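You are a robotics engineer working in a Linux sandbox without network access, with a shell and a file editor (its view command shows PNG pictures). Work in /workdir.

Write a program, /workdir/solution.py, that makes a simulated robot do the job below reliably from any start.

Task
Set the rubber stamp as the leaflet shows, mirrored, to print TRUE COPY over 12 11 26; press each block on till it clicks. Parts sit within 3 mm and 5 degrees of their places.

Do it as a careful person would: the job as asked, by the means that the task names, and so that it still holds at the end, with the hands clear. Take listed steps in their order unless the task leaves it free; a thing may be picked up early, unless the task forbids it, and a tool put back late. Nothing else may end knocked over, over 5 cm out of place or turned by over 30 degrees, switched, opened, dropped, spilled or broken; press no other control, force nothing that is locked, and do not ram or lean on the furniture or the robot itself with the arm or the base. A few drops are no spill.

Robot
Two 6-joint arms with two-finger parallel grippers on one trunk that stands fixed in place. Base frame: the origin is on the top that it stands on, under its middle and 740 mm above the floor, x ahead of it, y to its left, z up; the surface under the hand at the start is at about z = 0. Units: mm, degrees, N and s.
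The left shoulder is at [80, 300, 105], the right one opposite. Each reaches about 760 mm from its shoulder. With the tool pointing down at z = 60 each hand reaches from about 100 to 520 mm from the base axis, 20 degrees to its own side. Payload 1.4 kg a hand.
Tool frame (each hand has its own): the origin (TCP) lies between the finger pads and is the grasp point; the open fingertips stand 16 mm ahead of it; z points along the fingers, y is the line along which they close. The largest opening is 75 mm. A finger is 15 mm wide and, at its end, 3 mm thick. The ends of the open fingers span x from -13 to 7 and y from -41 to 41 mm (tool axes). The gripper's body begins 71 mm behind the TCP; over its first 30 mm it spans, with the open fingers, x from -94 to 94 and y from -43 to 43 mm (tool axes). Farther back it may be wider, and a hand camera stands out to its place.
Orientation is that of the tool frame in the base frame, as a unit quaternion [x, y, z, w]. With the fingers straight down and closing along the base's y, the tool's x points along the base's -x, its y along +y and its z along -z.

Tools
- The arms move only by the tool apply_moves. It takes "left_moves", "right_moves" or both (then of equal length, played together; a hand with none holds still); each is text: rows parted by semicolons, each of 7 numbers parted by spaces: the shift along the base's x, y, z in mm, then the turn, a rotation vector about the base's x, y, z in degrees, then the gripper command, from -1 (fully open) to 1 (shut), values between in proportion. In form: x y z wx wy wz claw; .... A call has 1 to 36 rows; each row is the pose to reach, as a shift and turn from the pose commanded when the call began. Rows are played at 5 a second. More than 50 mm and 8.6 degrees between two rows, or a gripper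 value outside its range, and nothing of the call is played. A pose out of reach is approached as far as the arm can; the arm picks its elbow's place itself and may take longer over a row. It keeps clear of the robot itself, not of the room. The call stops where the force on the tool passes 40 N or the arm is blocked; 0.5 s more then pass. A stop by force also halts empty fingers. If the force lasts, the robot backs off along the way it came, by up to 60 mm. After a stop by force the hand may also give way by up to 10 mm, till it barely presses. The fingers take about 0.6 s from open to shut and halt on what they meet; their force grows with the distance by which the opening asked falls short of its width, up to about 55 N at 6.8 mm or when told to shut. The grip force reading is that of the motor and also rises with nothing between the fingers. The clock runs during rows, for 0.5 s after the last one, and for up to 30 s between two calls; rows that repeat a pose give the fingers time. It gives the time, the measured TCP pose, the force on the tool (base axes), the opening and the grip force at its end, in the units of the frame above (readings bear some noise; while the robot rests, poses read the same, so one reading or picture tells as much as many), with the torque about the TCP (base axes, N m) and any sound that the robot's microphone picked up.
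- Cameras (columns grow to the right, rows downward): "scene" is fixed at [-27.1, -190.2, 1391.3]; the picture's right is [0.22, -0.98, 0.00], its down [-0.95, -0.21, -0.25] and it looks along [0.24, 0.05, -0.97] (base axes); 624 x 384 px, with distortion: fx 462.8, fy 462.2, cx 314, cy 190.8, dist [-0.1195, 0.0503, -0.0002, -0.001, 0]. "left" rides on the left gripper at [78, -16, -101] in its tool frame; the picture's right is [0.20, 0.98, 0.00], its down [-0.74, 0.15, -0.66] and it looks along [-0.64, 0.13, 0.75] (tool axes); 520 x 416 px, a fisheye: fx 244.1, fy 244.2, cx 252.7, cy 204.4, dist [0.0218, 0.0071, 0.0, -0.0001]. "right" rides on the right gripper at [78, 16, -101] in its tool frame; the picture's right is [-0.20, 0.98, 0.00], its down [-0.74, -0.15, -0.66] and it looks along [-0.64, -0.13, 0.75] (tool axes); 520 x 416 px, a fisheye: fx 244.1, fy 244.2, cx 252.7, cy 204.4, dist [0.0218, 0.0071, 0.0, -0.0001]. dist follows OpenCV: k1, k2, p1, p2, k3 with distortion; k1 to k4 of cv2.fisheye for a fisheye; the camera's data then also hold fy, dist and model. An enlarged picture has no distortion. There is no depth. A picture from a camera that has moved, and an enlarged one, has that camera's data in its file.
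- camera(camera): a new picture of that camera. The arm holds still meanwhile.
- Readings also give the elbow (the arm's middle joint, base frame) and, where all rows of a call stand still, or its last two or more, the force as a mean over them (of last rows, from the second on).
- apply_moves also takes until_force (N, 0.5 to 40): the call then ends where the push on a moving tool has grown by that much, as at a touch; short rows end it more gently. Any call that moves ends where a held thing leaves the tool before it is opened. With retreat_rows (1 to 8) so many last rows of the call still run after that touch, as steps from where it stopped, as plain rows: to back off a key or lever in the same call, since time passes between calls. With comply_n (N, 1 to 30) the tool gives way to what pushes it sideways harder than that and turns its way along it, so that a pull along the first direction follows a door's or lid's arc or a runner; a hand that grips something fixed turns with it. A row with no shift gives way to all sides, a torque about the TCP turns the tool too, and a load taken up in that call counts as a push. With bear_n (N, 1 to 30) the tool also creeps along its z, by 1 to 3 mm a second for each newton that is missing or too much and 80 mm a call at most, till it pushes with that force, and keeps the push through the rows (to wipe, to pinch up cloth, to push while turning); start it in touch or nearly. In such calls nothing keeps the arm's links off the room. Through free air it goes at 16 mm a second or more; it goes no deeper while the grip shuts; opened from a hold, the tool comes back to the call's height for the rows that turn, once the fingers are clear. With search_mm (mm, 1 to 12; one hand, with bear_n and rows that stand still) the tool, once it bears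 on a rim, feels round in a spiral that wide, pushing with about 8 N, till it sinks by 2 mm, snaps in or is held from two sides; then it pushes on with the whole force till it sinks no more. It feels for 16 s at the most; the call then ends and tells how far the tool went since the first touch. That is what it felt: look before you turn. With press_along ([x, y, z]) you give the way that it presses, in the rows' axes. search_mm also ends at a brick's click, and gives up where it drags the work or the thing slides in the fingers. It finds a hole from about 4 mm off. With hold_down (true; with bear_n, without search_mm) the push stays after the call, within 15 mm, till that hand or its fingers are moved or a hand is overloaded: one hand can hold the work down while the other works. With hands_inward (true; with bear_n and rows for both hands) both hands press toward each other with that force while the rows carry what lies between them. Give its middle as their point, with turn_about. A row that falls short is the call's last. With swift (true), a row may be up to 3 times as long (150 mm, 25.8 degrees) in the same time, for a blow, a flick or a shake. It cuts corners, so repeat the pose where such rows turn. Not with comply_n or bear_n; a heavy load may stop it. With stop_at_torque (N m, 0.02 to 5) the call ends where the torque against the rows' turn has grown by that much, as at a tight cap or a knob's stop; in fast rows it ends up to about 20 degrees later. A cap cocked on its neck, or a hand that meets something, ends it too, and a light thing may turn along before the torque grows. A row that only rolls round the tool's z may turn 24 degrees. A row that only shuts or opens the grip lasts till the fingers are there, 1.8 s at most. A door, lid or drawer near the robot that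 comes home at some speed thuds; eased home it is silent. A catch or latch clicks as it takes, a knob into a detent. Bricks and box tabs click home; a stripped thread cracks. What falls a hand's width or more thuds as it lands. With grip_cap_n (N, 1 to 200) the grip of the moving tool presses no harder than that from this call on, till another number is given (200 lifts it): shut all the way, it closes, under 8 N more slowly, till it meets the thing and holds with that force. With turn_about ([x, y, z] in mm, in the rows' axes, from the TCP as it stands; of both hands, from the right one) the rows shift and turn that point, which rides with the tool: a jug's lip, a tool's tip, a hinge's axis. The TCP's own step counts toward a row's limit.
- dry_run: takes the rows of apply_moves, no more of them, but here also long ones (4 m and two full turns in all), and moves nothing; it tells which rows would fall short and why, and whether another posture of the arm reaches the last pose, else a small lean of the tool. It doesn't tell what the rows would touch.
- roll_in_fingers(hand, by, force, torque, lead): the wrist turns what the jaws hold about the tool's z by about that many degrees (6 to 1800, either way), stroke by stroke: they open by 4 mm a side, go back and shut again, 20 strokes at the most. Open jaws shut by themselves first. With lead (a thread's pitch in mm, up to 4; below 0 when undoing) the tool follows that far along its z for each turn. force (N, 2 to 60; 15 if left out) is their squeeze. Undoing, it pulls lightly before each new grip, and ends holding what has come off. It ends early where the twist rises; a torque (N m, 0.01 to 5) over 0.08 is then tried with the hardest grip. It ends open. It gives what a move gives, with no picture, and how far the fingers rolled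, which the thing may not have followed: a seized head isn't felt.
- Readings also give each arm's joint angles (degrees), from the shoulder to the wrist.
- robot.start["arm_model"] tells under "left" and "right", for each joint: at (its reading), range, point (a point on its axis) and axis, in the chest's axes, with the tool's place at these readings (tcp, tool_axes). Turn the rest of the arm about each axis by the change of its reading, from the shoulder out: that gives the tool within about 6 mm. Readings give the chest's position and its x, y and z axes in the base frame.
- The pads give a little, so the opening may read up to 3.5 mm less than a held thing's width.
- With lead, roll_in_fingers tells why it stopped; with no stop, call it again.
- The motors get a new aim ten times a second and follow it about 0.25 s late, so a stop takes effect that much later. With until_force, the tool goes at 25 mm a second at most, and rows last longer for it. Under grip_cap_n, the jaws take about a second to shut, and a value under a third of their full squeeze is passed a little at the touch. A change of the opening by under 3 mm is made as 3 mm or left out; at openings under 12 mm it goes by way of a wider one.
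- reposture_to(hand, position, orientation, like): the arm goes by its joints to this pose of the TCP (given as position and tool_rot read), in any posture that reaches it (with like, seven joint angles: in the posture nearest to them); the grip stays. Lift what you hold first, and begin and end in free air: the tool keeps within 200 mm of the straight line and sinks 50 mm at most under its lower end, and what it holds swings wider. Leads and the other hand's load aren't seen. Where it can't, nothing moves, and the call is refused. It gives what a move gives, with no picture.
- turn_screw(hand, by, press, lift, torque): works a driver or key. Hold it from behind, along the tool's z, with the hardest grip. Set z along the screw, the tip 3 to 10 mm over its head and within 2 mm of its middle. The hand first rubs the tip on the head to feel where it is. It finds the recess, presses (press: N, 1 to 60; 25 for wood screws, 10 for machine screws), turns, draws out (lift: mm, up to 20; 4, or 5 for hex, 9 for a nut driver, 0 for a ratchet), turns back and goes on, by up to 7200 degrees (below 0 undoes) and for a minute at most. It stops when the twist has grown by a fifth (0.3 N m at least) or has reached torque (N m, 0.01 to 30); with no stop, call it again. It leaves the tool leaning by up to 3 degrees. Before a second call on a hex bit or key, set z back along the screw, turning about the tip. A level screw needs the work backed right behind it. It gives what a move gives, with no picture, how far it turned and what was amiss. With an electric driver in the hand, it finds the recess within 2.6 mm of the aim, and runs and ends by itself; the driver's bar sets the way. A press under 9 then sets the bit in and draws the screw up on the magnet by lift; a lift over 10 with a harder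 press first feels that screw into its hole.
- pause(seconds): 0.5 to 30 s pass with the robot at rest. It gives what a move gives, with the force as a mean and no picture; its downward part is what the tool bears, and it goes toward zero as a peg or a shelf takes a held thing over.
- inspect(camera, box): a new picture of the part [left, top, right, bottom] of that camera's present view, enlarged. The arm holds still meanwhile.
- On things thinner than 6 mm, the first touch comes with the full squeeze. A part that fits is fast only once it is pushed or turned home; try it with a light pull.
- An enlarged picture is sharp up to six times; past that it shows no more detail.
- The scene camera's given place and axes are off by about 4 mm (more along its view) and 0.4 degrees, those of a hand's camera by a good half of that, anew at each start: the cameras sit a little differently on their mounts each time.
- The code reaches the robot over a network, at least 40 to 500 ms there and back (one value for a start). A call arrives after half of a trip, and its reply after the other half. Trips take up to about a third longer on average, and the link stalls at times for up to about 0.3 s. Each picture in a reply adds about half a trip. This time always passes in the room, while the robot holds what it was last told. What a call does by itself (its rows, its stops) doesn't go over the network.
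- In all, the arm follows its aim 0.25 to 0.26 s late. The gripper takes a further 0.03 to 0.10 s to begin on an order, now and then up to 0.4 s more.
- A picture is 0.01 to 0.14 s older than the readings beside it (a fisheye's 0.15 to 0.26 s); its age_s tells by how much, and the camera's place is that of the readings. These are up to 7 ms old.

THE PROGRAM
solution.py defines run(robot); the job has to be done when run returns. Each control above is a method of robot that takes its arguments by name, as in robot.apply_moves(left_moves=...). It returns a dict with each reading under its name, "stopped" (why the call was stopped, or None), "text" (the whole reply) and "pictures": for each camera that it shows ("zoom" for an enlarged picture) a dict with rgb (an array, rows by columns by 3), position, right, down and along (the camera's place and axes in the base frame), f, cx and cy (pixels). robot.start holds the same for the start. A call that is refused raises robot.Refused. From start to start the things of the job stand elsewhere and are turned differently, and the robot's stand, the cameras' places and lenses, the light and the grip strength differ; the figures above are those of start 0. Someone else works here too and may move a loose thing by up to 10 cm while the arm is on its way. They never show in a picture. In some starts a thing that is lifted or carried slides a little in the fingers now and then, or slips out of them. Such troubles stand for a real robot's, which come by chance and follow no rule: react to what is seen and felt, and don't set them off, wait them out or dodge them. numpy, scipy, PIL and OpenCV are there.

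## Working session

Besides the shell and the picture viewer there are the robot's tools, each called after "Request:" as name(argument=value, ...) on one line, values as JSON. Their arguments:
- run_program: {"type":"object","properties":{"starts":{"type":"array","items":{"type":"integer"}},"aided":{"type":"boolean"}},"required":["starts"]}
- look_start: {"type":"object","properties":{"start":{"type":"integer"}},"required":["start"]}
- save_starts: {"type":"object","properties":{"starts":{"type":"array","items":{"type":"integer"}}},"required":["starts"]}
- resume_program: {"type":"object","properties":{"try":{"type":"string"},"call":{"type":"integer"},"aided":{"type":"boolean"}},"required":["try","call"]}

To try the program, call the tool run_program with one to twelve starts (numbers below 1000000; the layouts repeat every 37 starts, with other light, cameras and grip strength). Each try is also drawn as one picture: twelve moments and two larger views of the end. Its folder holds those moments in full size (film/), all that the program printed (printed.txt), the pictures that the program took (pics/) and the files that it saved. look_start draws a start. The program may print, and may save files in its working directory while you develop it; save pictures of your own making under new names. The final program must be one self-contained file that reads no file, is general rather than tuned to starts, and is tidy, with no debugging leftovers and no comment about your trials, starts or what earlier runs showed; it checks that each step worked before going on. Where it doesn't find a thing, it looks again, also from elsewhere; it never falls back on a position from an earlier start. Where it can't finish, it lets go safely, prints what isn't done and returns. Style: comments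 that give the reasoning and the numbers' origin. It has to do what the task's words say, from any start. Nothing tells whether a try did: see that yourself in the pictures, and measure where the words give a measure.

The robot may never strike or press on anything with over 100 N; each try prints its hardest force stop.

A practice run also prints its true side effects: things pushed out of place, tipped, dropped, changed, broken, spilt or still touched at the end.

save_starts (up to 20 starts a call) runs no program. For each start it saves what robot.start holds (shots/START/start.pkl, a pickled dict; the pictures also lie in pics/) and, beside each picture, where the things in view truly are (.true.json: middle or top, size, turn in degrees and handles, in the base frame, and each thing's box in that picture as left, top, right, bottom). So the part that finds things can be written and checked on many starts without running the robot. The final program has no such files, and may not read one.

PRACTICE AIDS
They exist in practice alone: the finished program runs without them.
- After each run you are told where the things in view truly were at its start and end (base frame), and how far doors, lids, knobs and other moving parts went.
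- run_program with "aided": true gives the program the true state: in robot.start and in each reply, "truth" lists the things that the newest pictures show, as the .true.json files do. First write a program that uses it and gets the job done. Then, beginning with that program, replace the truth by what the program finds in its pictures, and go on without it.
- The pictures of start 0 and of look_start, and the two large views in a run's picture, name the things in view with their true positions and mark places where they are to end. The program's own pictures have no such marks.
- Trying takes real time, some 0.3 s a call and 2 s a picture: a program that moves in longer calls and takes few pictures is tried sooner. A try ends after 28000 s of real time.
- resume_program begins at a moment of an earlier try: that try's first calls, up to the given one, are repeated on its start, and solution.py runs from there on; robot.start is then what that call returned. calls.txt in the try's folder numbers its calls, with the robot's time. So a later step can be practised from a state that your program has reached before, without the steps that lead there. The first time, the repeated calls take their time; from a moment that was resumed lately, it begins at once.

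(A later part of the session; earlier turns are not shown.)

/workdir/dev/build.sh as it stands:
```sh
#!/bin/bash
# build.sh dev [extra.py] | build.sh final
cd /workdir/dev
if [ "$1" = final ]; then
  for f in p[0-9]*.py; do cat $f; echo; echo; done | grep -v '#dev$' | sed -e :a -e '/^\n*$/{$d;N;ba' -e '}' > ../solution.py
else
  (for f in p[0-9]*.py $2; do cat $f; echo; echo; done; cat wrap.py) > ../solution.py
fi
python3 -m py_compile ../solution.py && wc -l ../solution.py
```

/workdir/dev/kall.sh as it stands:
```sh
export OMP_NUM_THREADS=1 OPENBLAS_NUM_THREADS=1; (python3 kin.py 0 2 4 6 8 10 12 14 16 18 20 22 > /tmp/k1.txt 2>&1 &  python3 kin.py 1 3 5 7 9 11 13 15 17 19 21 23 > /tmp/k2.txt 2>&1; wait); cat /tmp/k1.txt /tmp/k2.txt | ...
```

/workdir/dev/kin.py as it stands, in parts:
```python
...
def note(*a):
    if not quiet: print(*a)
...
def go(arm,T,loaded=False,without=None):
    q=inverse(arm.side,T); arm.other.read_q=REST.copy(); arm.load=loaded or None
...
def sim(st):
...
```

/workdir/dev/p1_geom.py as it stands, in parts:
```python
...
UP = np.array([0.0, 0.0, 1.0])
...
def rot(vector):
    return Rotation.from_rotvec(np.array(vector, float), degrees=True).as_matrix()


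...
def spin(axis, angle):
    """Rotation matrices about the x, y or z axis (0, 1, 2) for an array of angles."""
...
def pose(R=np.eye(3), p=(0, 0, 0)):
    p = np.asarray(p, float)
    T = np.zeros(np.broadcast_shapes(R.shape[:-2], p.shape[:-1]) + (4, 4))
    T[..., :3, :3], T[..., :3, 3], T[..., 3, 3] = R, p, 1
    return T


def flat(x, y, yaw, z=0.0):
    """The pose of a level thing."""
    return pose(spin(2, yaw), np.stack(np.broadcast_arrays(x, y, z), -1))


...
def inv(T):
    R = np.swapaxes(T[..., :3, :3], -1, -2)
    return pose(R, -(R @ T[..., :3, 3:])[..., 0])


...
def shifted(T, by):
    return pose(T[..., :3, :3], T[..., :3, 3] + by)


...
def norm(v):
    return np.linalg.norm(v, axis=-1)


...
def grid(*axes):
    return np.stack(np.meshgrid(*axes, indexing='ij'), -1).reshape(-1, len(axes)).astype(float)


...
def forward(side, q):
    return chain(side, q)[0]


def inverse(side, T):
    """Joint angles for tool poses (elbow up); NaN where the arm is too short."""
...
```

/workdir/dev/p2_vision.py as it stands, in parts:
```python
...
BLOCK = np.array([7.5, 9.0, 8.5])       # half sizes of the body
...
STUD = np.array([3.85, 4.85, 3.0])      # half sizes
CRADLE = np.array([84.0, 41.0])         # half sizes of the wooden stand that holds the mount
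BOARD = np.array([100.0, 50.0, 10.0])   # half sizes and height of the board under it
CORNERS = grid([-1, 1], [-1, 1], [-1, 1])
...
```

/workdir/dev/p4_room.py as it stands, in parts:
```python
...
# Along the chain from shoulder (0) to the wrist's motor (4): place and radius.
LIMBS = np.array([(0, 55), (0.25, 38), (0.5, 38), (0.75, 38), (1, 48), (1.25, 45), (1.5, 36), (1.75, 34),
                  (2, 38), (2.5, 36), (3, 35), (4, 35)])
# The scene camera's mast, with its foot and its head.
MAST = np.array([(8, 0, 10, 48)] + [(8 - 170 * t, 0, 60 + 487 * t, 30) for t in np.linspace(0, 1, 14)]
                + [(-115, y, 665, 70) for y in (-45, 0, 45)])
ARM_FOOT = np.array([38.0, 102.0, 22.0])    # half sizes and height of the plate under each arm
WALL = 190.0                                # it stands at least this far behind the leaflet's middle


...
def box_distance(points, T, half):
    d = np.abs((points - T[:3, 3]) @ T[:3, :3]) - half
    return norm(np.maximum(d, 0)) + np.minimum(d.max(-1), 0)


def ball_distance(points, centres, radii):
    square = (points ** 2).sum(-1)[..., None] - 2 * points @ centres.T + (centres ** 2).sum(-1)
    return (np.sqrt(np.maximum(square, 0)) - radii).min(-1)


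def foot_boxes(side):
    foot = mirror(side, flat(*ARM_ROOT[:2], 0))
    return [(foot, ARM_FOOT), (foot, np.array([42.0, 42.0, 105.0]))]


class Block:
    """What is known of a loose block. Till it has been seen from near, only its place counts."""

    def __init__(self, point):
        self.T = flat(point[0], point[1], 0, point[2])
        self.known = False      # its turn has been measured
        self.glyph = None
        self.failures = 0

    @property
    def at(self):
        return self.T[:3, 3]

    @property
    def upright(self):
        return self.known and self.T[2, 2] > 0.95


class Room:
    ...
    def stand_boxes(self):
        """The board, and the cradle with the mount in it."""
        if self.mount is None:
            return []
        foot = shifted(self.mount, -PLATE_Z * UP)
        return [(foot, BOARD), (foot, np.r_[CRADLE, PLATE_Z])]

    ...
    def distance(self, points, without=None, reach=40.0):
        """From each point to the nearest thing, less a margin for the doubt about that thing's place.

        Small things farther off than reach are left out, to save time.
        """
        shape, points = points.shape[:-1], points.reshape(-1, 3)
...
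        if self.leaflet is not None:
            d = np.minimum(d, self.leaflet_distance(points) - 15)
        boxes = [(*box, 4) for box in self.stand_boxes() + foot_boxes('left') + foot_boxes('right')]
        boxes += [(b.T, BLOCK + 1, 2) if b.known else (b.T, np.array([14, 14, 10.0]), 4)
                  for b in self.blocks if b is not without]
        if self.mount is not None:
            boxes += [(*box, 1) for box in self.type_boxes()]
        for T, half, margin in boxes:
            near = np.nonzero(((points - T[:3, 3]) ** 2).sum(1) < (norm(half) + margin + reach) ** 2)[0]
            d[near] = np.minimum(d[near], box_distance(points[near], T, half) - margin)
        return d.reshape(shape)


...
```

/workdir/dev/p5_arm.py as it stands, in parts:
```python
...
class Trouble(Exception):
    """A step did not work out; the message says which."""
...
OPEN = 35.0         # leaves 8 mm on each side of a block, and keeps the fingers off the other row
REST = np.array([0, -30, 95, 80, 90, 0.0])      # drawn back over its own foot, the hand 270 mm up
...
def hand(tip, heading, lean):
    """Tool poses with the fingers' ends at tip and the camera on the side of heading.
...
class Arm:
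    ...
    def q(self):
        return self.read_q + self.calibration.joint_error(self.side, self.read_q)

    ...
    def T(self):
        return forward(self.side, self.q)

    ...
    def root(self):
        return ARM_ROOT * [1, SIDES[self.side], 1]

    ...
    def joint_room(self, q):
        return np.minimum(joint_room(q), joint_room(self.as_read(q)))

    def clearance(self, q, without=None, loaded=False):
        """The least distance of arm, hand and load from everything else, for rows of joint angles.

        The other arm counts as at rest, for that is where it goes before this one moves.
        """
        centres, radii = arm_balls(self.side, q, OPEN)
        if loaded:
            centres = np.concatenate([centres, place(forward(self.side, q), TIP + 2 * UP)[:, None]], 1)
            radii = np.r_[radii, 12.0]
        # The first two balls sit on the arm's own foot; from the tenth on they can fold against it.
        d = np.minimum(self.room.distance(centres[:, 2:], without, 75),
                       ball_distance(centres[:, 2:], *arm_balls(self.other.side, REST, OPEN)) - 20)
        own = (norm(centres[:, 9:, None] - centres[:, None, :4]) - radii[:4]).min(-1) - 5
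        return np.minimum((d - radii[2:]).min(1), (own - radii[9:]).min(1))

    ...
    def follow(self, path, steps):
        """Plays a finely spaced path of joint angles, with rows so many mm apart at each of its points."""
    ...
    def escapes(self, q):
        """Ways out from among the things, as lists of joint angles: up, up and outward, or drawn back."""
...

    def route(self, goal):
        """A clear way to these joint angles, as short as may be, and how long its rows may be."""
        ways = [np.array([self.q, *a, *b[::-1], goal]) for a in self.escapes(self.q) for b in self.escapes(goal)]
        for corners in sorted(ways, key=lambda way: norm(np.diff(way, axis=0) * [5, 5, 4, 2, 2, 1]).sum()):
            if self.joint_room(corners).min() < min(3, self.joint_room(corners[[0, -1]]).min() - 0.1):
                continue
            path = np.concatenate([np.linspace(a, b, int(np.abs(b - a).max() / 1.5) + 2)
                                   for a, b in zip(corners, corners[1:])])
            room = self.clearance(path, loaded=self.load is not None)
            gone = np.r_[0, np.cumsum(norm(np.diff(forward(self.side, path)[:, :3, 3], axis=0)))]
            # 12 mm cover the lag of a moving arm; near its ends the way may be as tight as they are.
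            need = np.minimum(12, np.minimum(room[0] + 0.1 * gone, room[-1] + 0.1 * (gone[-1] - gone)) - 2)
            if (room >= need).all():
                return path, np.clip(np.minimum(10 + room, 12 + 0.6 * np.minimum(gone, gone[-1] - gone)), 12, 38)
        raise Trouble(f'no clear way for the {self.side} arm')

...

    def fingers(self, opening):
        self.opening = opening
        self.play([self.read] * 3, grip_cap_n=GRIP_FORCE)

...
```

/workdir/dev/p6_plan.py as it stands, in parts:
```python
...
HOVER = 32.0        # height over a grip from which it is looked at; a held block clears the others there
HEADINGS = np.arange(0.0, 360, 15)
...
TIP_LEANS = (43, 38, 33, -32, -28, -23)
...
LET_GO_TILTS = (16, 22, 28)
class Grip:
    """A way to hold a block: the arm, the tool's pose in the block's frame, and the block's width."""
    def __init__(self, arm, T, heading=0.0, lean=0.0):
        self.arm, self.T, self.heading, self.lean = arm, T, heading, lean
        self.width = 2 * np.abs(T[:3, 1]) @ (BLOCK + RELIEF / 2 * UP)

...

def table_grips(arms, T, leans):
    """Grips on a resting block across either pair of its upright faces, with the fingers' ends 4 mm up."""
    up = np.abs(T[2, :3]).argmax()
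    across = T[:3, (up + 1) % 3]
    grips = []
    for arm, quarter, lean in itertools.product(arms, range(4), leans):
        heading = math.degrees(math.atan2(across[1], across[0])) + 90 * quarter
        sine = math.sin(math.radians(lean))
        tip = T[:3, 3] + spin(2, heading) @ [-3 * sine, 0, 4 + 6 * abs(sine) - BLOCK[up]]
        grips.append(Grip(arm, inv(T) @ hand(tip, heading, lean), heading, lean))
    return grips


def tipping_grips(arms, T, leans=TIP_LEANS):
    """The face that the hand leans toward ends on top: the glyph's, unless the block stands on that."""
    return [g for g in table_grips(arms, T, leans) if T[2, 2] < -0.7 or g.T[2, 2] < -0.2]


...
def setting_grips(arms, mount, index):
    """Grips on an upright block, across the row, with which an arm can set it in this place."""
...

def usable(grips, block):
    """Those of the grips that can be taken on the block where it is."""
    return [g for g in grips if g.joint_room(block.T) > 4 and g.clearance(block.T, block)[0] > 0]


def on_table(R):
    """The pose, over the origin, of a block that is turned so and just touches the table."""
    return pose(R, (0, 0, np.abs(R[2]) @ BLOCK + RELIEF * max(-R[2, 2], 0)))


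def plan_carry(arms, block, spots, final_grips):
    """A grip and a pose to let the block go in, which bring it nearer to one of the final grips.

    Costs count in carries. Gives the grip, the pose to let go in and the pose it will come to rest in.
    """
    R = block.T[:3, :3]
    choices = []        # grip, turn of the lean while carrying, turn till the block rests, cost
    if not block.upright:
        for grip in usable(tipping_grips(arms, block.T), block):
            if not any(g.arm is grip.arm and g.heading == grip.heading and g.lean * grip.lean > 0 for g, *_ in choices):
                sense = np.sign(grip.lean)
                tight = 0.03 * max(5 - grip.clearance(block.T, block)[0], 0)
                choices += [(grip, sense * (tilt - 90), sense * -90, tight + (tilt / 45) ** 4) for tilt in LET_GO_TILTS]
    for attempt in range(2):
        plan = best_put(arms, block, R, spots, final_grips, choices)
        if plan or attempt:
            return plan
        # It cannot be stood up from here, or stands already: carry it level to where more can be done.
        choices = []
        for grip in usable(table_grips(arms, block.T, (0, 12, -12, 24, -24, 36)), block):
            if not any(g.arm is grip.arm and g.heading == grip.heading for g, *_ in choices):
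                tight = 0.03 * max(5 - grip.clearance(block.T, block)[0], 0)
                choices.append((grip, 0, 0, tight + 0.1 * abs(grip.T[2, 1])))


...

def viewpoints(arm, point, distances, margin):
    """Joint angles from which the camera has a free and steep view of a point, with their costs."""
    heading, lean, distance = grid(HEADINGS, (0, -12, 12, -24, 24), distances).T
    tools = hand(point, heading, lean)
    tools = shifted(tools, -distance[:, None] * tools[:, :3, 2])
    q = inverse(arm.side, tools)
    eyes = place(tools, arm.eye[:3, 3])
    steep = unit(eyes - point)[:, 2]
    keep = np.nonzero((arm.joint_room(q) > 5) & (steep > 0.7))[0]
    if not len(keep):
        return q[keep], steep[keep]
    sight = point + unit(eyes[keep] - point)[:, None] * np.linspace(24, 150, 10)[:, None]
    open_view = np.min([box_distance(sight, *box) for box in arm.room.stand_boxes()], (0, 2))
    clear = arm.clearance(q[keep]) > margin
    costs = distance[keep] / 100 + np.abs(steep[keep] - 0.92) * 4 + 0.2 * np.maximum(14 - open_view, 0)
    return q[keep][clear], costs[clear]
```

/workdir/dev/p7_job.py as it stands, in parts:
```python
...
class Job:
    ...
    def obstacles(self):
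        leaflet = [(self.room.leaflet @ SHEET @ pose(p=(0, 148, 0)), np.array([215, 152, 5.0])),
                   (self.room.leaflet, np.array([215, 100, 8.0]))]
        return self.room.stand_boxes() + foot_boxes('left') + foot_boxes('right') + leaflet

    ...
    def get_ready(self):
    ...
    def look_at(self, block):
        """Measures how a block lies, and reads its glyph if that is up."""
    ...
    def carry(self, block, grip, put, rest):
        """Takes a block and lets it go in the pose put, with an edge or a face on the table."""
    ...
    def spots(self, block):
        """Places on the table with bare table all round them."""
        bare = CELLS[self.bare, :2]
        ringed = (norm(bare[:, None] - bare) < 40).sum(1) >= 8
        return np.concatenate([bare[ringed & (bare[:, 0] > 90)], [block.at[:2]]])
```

View /tmp/m.png

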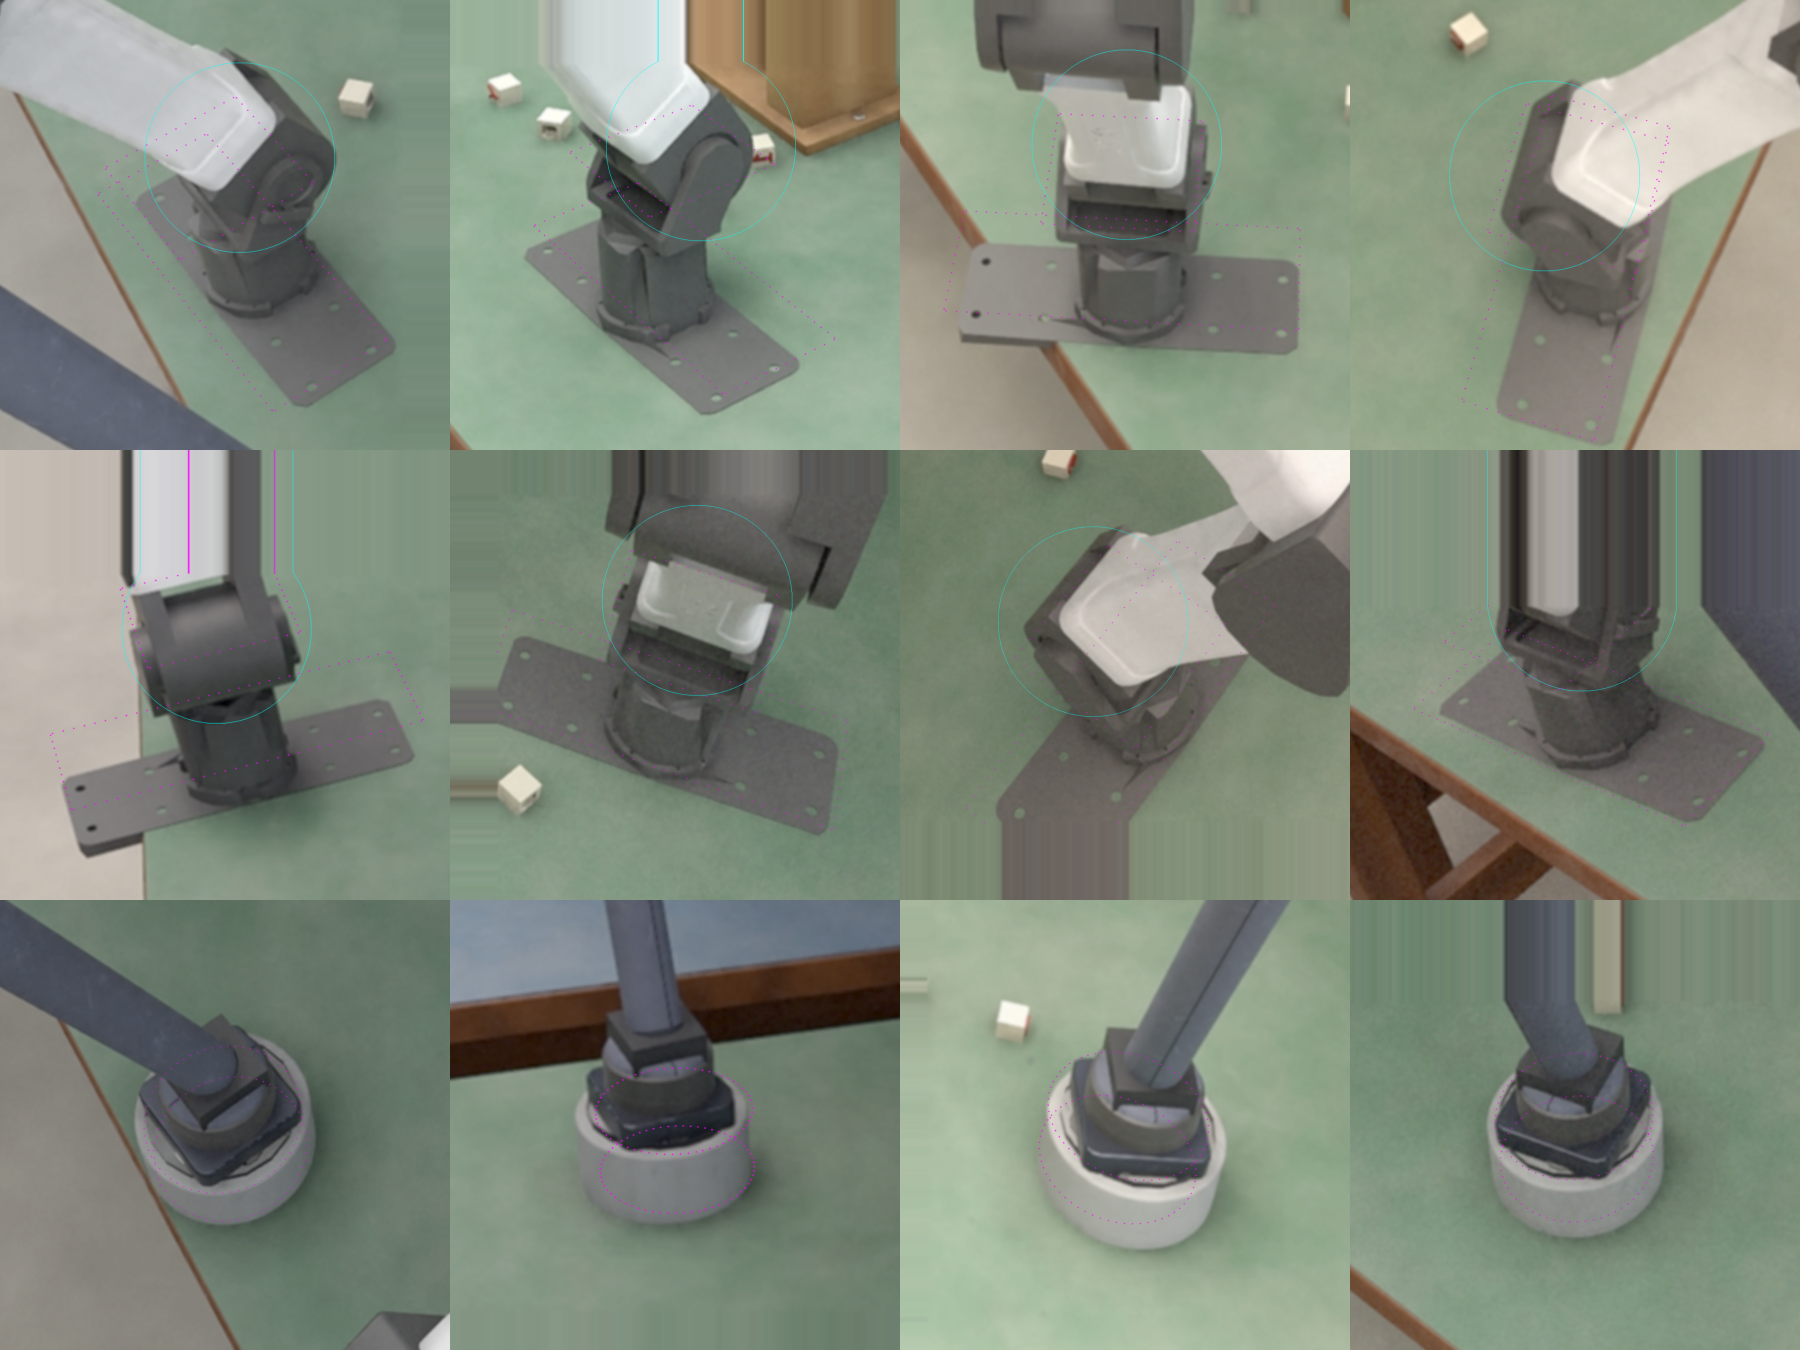

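```bash
cd /workdir/dev; python3 - <<'EOF'
s=open('p4_room.py').read()
s=s.replace("LIMBS = np.array([(0, 55),","LIMBS = np.array([(0, 48),")
s=s.replace('''MAST = np.array([(8, 0, 10, 48)] + [(8 - 170 * t, 0, 60 + 487 * t, 30) for t in np.linspace(0, 1, 14)]
                + [(-115, y, 665, 70) for y in (-45, 0, 45)])
ARM_FOOT = np.array([38.0, 102.0, 22.0])    # half sizes and height of the plate under each arm
WALL = 190.0                                # it stands at least this far behind the leaflet's middle
''','''MAST = np.array([(2, 0, z, 52) for z in (8, 40)] + [(8 - 170 * t, 0, 60 + 487 * t, 28) for t in np.linspace(0, 1, 16)]
                + [(-115, y, 665, 70) for y in (-45, 0, 45)])
# The column under each arm, and the thin plate that it stands on (pose, half sizes).
COLUMNS = np.array([(60, y, z, 37) for y in (-300, 300) for z in (8, 35, 62)])
FEET = [(flat(60, y, 0), np.array([36.0, 100.0, 3.0])) for y in (-300, 300)]
WALL = 190.0        # it stands at least this far behind the leaflet's middle
''')
a=s.index('def foot_boxes'); b=s.index('class Block:')
s=s[:a]+s[b:]
s=s.replace('''        d = np.minimum(points[:, 2] - 1, ball_distance(points, MAST[:, :3], MAST[:, 3]) - 8)
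''','''        fixed = np.concatenate([MAST, COLUMNS])
        d = np.minimum(points[:, 2] - 1, ball_distance(points, fixed[:, :3], fixed[:, 3]) - 5)
''').replace("[(*box, 4) for box in self.stand_boxes() + foot_boxes('left') + foot_boxes('right')]","[(*box, 3) for box in self.stand_boxes()] + [(*box, 0) for box in FEET]")
open('p4_room.py','w').write(s)
s=open('p2_vision.py').read()
s=s.replace("BOARD = np.array([100.0, 50.0, 10.0])","BOARD = np.array([99.0, 49.0, 10.0]) ").replace("CRADLE = np.array([84.0, 41.0])","CRADLE = np.array([83.0, 40.0])")
open('p2_vision.py','w').write(s)

s=open('p5_arm.py').read()
s=s.replace("REST, OPEN)) - 20)","REST, OPEN)) - 12)").replace("- radii[:4]).min(-1) - 5","- radii[:4]).min(-1)")
a=s.index('    def route('); b=s.index('    def fingers(')
s=s[:a]+'''    def route(self, start, goal, loaded):
        """A clear way between joint angles, as short as may be, and how long its rows may be; or None."""
        ways = [np.array([start, *a, *b[::-1], goal]) for a in self.escapes(start) for b in self.escapes(goal)]
        best, widest = None, -99
        for corners in sorted(ways, key=lambda way: norm(np.diff(way, axis=0) * [5, 5, 4, 2, 2, 1]).sum()):
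            if self.joint_room(corners).min() < min(3, self.joint_room(corners[[0, -1]]).min() - 0.1):
                continue
            path = np.concatenate([np.linspace(a, b, int(np.abs(b - a).max() / 2) + 2)
                                   for a, b in zip(corners, corners[1:])])
            room = self.clearance(path, loaded=loaded)
            gone = np.r_[0, np.cumsum(norm(np.diff(forward(self.side, path)[:, :3, 3], axis=0)))]
            # 12 mm cover the lag of a moving arm; near its ends the way may be as tight as they are.
            need = np.minimum(12, np.minimum(room[0] + 0.1 * gone, room[-1] + 0.1 * (gone[-1] - gone)) - 2)
            spare = (room - need).min()
            if spare > widest and room.min() > min(room[0], room[-1], 4) - 2:
                steps = np.clip(np.minimum(10 + room, 12 + 0.6 * np.minimum(gone, gone[-1] - gone)), 12, 38)
                best, widest = (path, steps), spare
            if widest >= 0:
                break
        return best

    def travel(self, goal):
        if np.abs(self.other.q - REST).max() > 12 and np.abs(goal - REST).max() > 12:
            self.other.travel(REST)
        way = self.route(self.q, goal, self.load is not None)
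        if way is None:
            raise Trouble(f'there is no clear way for the {self.side} arm')
        self.follow(*way)

'''+s[b:]
open('p5_arm.py','w').write(s)

s=open('p7_job.py').read()
s=s.replace("self.room.stand_boxes() + foot_boxes('left') + foot_boxes('right') + leaflet","self.room.stand_boxes() + leaflet + [(pose(p=arm.root), np.array([45, 45, 105.0])) for arm in self.arms]")
open('p7_job.py','w').write(s)

s=open('p6_plan.py').read()
a=s.index('def table_grips'); b=s.index('def tipping_grips')
s=s[:a]+'''def table_grips(arms, T, leans, skews=(0,), heights=(4,)):
    """Grips on a resting block across either pair of its upright faces.

    skews: degrees by which they are out of square; closing, the fingers then turn the block.
    heights: of the fingers' lowest corner over what the block rests on.
    """
    up = np.abs(T[2, :3]).argmax()
    across = T[:3, (up + 1) % 3]
    grips = []
    for skew, height, lean, arm, quarter in itertools.product(skews, heights, leans, arms, range(4)):
        heading = math.degrees(math.atan2(across[1], across[0])) + 90 * quarter + skew
        sine = math.sin(math.radians(lean))
        tip = T[:3, 3] + spin(2, heading) @ [-3 * sine, 0, height + 6 * abs(sine) - BLOCK[up]]
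        grips.append(Grip(arm, inv(T) @ hand(tip, heading, lean), heading, lean))
    return grips


'''+s[b:]
a=s.index('def usable'); b=s.index('def on_table')
s=s[:a]+'''def usable(grips, block, margin=0):
    """Those of the grips that can be taken on the block where it is; each notes its clearance."""
    grips = [grip for grip in grips if grip.joint_room(block.T) > 4]
    for grip in grips:
        grip.room = grip.clearance(block.T, block)[0]
    return [grip for grip in grips if grip.room > margin]


'''+s[b:]
a=s.index('def plan_carry'); b=s.index('def viewpoints')
s=s[:a]+'''def carry_choices(arms, block):
    """Ways to carry a block, the better groups first.

    Each is a grip, the change of its lean on the way, the block's whole turn till it rests, and a cost.
    """
    def distinct(grips, cost):
        chosen = []
        for grip in sorted(grips, key=cost):
            if not any(g.arm is grip.arm and abs((g.heading - grip.heading + 180) % 360 - 180) < 40 for g in chosen):
                chosen.append(grip)
        return [(grip, cost(grip) + 0.03 * max(3 - grip.room, 0)) for grip in chosen]

    if not block.upright:
        grips = distinct(usable(tipping_grips(arms, block.T), block),
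                         lambda g: (max(TIP_LEANS) - g.lean if g.lean > 0 else g.lean - min(TIP_LEANS)) / 200)
        yield [(grip, np.sign(grip.lean) * (tilt - 90), np.sign(grip.lean) * -90, cost + (tilt / 45) ** 4)
               for grip, cost in grips for tilt in LET_GO_TILTS]
    # It stands already, or cannot be stood up from here: carry it level to where more can be done.
    grips = usable(table_grips(arms, block.T, (0, 12, -12, 24, -24, 36, 44)), block)
    yield [(grip, 0, 0, cost) for grip, cost in distinct(grips, lambda g: abs(g.lean) / 300 + 0.1 * abs(g.T[2, 1]))]
    # Hemmed in: take it askew or higher up, and spend some of the margins.
    grips = usable(table_grips(arms, block.T, (0, 12, -12, 24, -24, 36, -32), (0, 15, -15, 30, -30, 42), (4, 8)), block, -3)
    yield [(grip, 0, 0, cost) for grip, cost in distinct(grips, lambda g: (g.width - 4 * min(g.room, 3)) / 30)]


def plan_carry(arms, block, spots, final_grips):
    """A grip, a pose to let the block go in, and the pose it will then rest in; None if there is none.

    The carry brings the block nearer to one of the final grips. Costs count in carries still needed.
    """
    room = arms[0].room
    points = np.c_[spots, np.zeros(len(spots))]
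    others = np.array([b.at[:2] for b in room.blocks if b is not block] + [(1e4, 0)])
    gaps = np.minimum(norm(spots[:, None] - others).min(1), 10 + box_distance(points, *room.stand_boxes()[0]))
    pockets = ball_distance(points, np.array([arms[0].root, arms[1].root, MAST[0, :3]]) * [1, 1, 0], 0)
    spot_costs = norm(spots - block.at[:2]) / 2500 + 0.01 * np.maximum(60 - gaps, 0) + np.maximum(200 - pockets, 0) / 200
    spot, yaw = grid(np.nonzero((gaps > 34) & (room.distance(points + 50 * UP, block) > 20))[0], HEADINGS).T
    spot = spot.astype(int)
    for choices in carry_choices(arms, block):
        plans = []
        for choice in choices:
            plans += rate_puts(block, choice, flat(*spots[spot].T, yaw), spot_costs[spot], final_grips,
                               min((plan[0] for plan in plans), default=9))
        for cost, grip, put, rest in sorted(plans, key=lambda plan: plan[0])[:8]:
            over_block, over_put = (inverse(grip.arm.side, shifted(T @ grip.T, HOVER * UP)) for T in (block.T, put))
            if grip.arm.route(REST, over_block, False) and grip.arm.route(over_block, over_put, True):
                note('   put', round(cost, 2), grip.arm.side, 'lean', grip.lean, 'room', round(grip.room, 1), 'to', put[:3, 3], 'up', put[2, :3]) #dev
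                return grip, put, rest
    return None


def rate_puts(block, choice, places, place_costs, final_grips, to_beat):
    """The best few places for one way of carrying, as cost, grip, pose to let go in and pose at rest."""
    grip, turn, whole, cost = choice
    if not -33 <= grip.lean + turn <= 44 or cost > to_beat:
        return []
    axis = spin(2, grip.heading)[:, 1]
    puts, rests = (on_table(rot(axis * angle) @ block.T[:3, :3]) for angle in (turn, whole))
    upright = rests[2, 2] > 0.9
    sequels = final_grips if upright else tipping_grips([grip.arm, grip.arm.other], rests, (38, -28))
    joints = grip.joint_room(places @ puts)
    keep = joints > 6
    if not keep.any():
        return []
    puts, rests = places[keep] @ puts, places[keep] @ rests
    # The block lands some degrees off, so the next grip needs room in its joints too.
    ahead = np.array([np.minimum(g.joint_room(rests), 20) - upright * abs(g.lean) / 8 for g in sequels])
    nearest = np.min([norm(rests[:, :2, 3] - g.arm.root[:2]) for g in sequels], 0)
    follows = ahead.max(0) > 6
    costs = (cost + place_costs[keep] + 0.01 * np.maximum(15 - joints[keep], 0) + (not upright)
             + np.where(follows, 0.02 * (20 - ahead.max(0)), 1 + nearest / 500))
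    # Clearances take longest to work out, so they are tried on the cheapest places first.
    plans, order = [], np.argsort(costs)[:800]
    for part in np.array_split(order, len(order) // 40 + 1):
        if costs[part[0]] > min([to_beat] + [plan[0] for plan in plans]):
            break
        clear = grip.clearance(puts[part], block, (0, HOVER))
        total = costs[part] + 0.03 * np.maximum(6 - clear, 0) + 9 * (clear < 2)
        for k, sequel in enumerate(sequels):
            these = (ahead[:, part].argmax(0) == k) & follows[part]
            if these.any():
                total[these] += sequel.clearance(rests[part[these]], block, (0, HOVER)) < 2
        plans += [(total[k], grip, puts[part[k]], rests[part[k]]) for k in np.argsort(total)[:2] if total[k] < 9]
    return plans


'''+s[b:]
s=s.replace("        self.width = 2 * np.abs","        self.room = 0.0\n        self.width = 2 * np.abs")
open('p6_plan.py','w').write(s)
s=open('kin.py').read()
s=s.replace("    arm.route(q); arm.read_q=q; arm.load=None","    w=arm.route(arm.q,q,loaded); arm.load=None\n    if w is None: raise Trouble('noway '+arm.side+str(arm.q.round())+str(q.round()))\n    arm.read_q=q")
open('kin.py','w').write(s)
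EOF
bash kall.sh
```

```text
0 set 14 carries 19 t 26 []
1 set 14 carries 19 t 22 []
2 set 14 carries 15 t 21 []
3 set 14 carries 20 t 30 []
4 set 14 carries 18 t 24 []
5 set 14 carries 20 t 23 []
6 set 14 carries 21 t 22 []
7 set 14 carries 20 t 27 []
8 set 14 carries 19 t 29 []
9 set 14 carries 22 t 34 []
10 set 14 carries 15 t 22 []
11 set 14 carries 15 t 19 []
12 set 12 carries 19 t 35 [('none', 'R')]
13 set 14 carries 17 t 19 []
14 set 13 carries 19 t 23 [('none', '6')]
15 set 14 carries 19 t 27 []
16 set 14 carries 20 t 24 []
17 set 14 carries 18 t 25 []
18 set 14 carries 21 t 29 []
19 set 14 carries 17 t 21 []
20 set 14 carries 19 t 23 []
21 set 13 carries 19 t 23 [('none', 'U')]
22 set 14 carries 16 t 20 []
23 set 14 carries 22 t 29 []
```

```bash
cd /workdir/dev; cat > exp.py <<'EOF'
def run(robot):
    job=Job(robot); job.get_ready()
    note('blocks',[b.at.round().tolist() for b in job.room.blocks])
    final=setting_grips(job.arms,job.room.mount,0)
    note('final',[(g.arm.side,g.heading,g.lean) for g in final])
    for b in sorted(job.room.blocks,key=lambda b:b.at[1])[0:14:3]:
        try:
            job.look_at(b)
            plan=plan_carry(job.arms,b,job.spots(b),final)
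            job.carry(b,*plan)
            job.look_at(b)
        except Trouble as t: note('TROUBLE',t)
EOF
./build.sh dev exp.py
```

```text
1582 ../solution.py
```

Request:
run_program(starts=[0])

```text
start 0: the program ran to its end; ended at 245 s after 118 calls; force stops 0; side effects: none; picture: runs/010_start0/film.png
truly, at the start (base frame, mm): letter t block middle [208.0, -40.0, 7.0], turned 112.0 degrees; letter r block middle [172.0, -115.0, 7.0], turned 178.0 degrees; letter u block middle [95.0, 25.0, 7.0], turned -85.0 degrees; letter e block middle [322.0, -429.0, 7.0], turned -53.0 degrees; letter c block middle [452.0, 74.0, 7.0], turned 176.0 degrees; letter o block middle [400.0, 30.0, 7.0], turned -119.0 degrees; letter p block middle [420.0, -42.0, 7.0], turned -179.0 degrees; letter y block middle [351.0, -199.0, 7.0], turned -111.0 degrees; figure one block middle [215.0, -364.0, 7.0], turned 7.0 degrees; figure two block middle [278.0, 139.0, 7.0], turned -166.0 degrees; figure one block middle [154.0, -238.0, 7.0], turned 32.0 degrees; figure one block middle [496.0, -113.0, 7.0], turned 75.0 degrees; figure two block middle [325.0, 125.0, 7.0], turned -55.0 degrees; figure six block middle [297.0, 207.0, 7.0], turned -173.0 degrees; stamp mount middle [314.0, -49.0, 51.0], turned -81.0 degrees; leaflet middle [640.0, -40.0, 133.0], turned -87.0 degrees
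truly, at the end (base frame, mm): letter t block middle [207.0, -40.0, 9.0], turned -174.0 degrees; letter r block middle [172.0, -115.0, 7.0], turned 178.0 degrees; letter u block middle [95.0, 25.0, 7.0], turned -85.0 degrees; letter e block middle [322.0, -428.0, 7.0], turned -114.0 degrees; letter c block middle [452.0, 74.0, 7.0], turned 176.0 degrees; letter o block middle [425.0, 129.0, 7.0], turned 120.0 degrees; letter p block middle [420.0, -42.0, 7.0], turned -179.0 degrees; letter y block middle [352.0, -199.0, 9.0], turned -100.0 degrees; figure one block middle [215.0, -364.0, 7.0], turned 7.0 degrees; figure two block middle [202.0, 82.0, 9.0], turned 165.0 degrees; figure one block middle [154.0, -238.0, 7.0], turned 32.0 degrees; figure one block middle [496.0, -113.0, 7.0], turned 75.0 degrees; figure two block middle [325.0, 125.0, 7.0], turned -55.0 degrees; figure six block middle [297.0, 207.0, 7.0], turned -173.0 degrees; stamp mount middle [314.0, -49.0, 51.0], turned -81.0 degrees; leaflet middle [640.0, -40.0, 133.0], turned -87.0 degrees
[-0.  -0.  -0.2] [-0.3 -0.5  0. ] F [-1.3  1.2  0.6] w 34.7 
[97]    play left 4 {} off [-0.33 -0.61  0.11] [ 0.84 -0.22 12.82] F [-2.4  1.6 -1.3] w 34.7 
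[98]    play left 4 {} off [ 0.02 -0.76  0.42] [-0.61  0.74  4.36] F [-1.1  0.5 -1.5] w 34.7 
[99]    learn left [ 0.23 -0.02  0.2 ] 0.1
[99] look left [422.88 123.54   7.7 ] up [ 1. -0. -0.] 0.9 0.04
[100]    play left 8 {} off [-0.29 -0.44  0.07] [ 0.14 -1.12 -8.05] F [ 1.8 -1.6  0.7] w 34.7 
[101]    learn left [-1.46 -0.12  0.15] 1.5
[101] look left [277.16 135.8    6.55] up [ 1. -0. -0.] 0.86 0.04
[101]    put 0.1 right lean 43 room 2.7 to [200.    75.    10.26] up [ 0.28 -0.    0.96]
[102]    play left 11 {} off [-0.75  0.63 -0.1 ] [-3.34  0.35  3.13] F [-0.1 -1.2 -0.6] w 34.7 
[103]    play right 18 {} off [-0.49  0.32  0.52] [  0.2    2.7  -11.57] F [-0.4 -0.3  0.9] w 34.7 
[104]    again 3 0.87 0.07 [ 3.81  1.69 -2.36  3.24 -0.54 -2.61] [0.33 0.12 0.64 0.58 0.39 0.52]
[104]    learn right [ 2.84 -0.74 -2.44] 12.1
[105]    play right 5 {} off [-0.37  0.67  0.19] [ 2.53 -0.98 -1.61] F [ 0.1 -0.1  0.5] w 34.7 
[106]    play right 2 {} off [-0.13  0.48 -0.35] [ 1.53 -0.98 -0.51] F [-4.  -2.2  4.8] w 34.7 
[107]    play right 2 {} off [ 0.08  0.51 -0.27] [ 1.33 -0.88 -0.31] F [-1.3 -2.9  2.1] w 34.7 
[108]    play right 2 {} off [-0.06  0.02 -0.38] [ 1.13 -0.78 -0.41] F [-4.3 -2.2  4.6] w 34.7 
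[109]    play right 3 {'grip_cap_n': 35.0} off [0.75 0.06 0.29] [-1.2  2.8  0.5] F [-2.2 -1.9  3. ] w 17.7 
[109]    gripped [ 0.26 -1.96 -0.47  0.44  0.14 -0.54]
[110]    play right 4 {} off [ 1.94 -1.26  0.22] [-3.08  5.07 22.44] F [-0.2 -1.7 -1.2] w 17.7 
[111]    play right 26 {} off [-0.55 -0.16  2.26] [ -2.71  -2.82 -13.36] F [ 1.1 -2.8 -0.5] w 17.7 
[112]    play right 5 {} off [-0.15 -0.36 -0.02] [ 2.   -1.69 -4.35] F [ 0.2 -1.8  0.9] w 17.7 
[113]    play right 4 {} off [-0.12 -0.37 -0.13] [ 0.5  -1.24 -0.93] F [-0.3 -0.3  1.7] w 17.7 
[114]    play right 3 {'grip_cap_n': 35.0} off [ 0.03 -0.   -0.11] [0.3 0.  0. ] F [-0.4  1.7  1.3] w 34.7 
[115]    play right 4 {} off [ 1.96  0.04 -0.25] [-0.61  5.13 17.17] F [-0.4  0.4 -0.1] w 34.7 
[116]    play right 28 {} off [1.44 0.2  0.52] [ -4.42  -2.33 -12.69] F [-0.1  0.6  2. ] w 34.7 
[117]    play left 11 {} off [-0.15  0.75 -0.64] [ 1.67 -2.83 -7.93] F [ 0.6  0.6 -0.1] w 34.7 
[118]    learn left [-1.42  0.14 -0.43] 1.8
[118] look left [199.6   78.67   7.56] up [0.01 0.   1.  ] 0.93 0.05
[118] glyph 2 1 0.946 ('6', -1) 0.703
calls 118 real s 290 cpu 14
```

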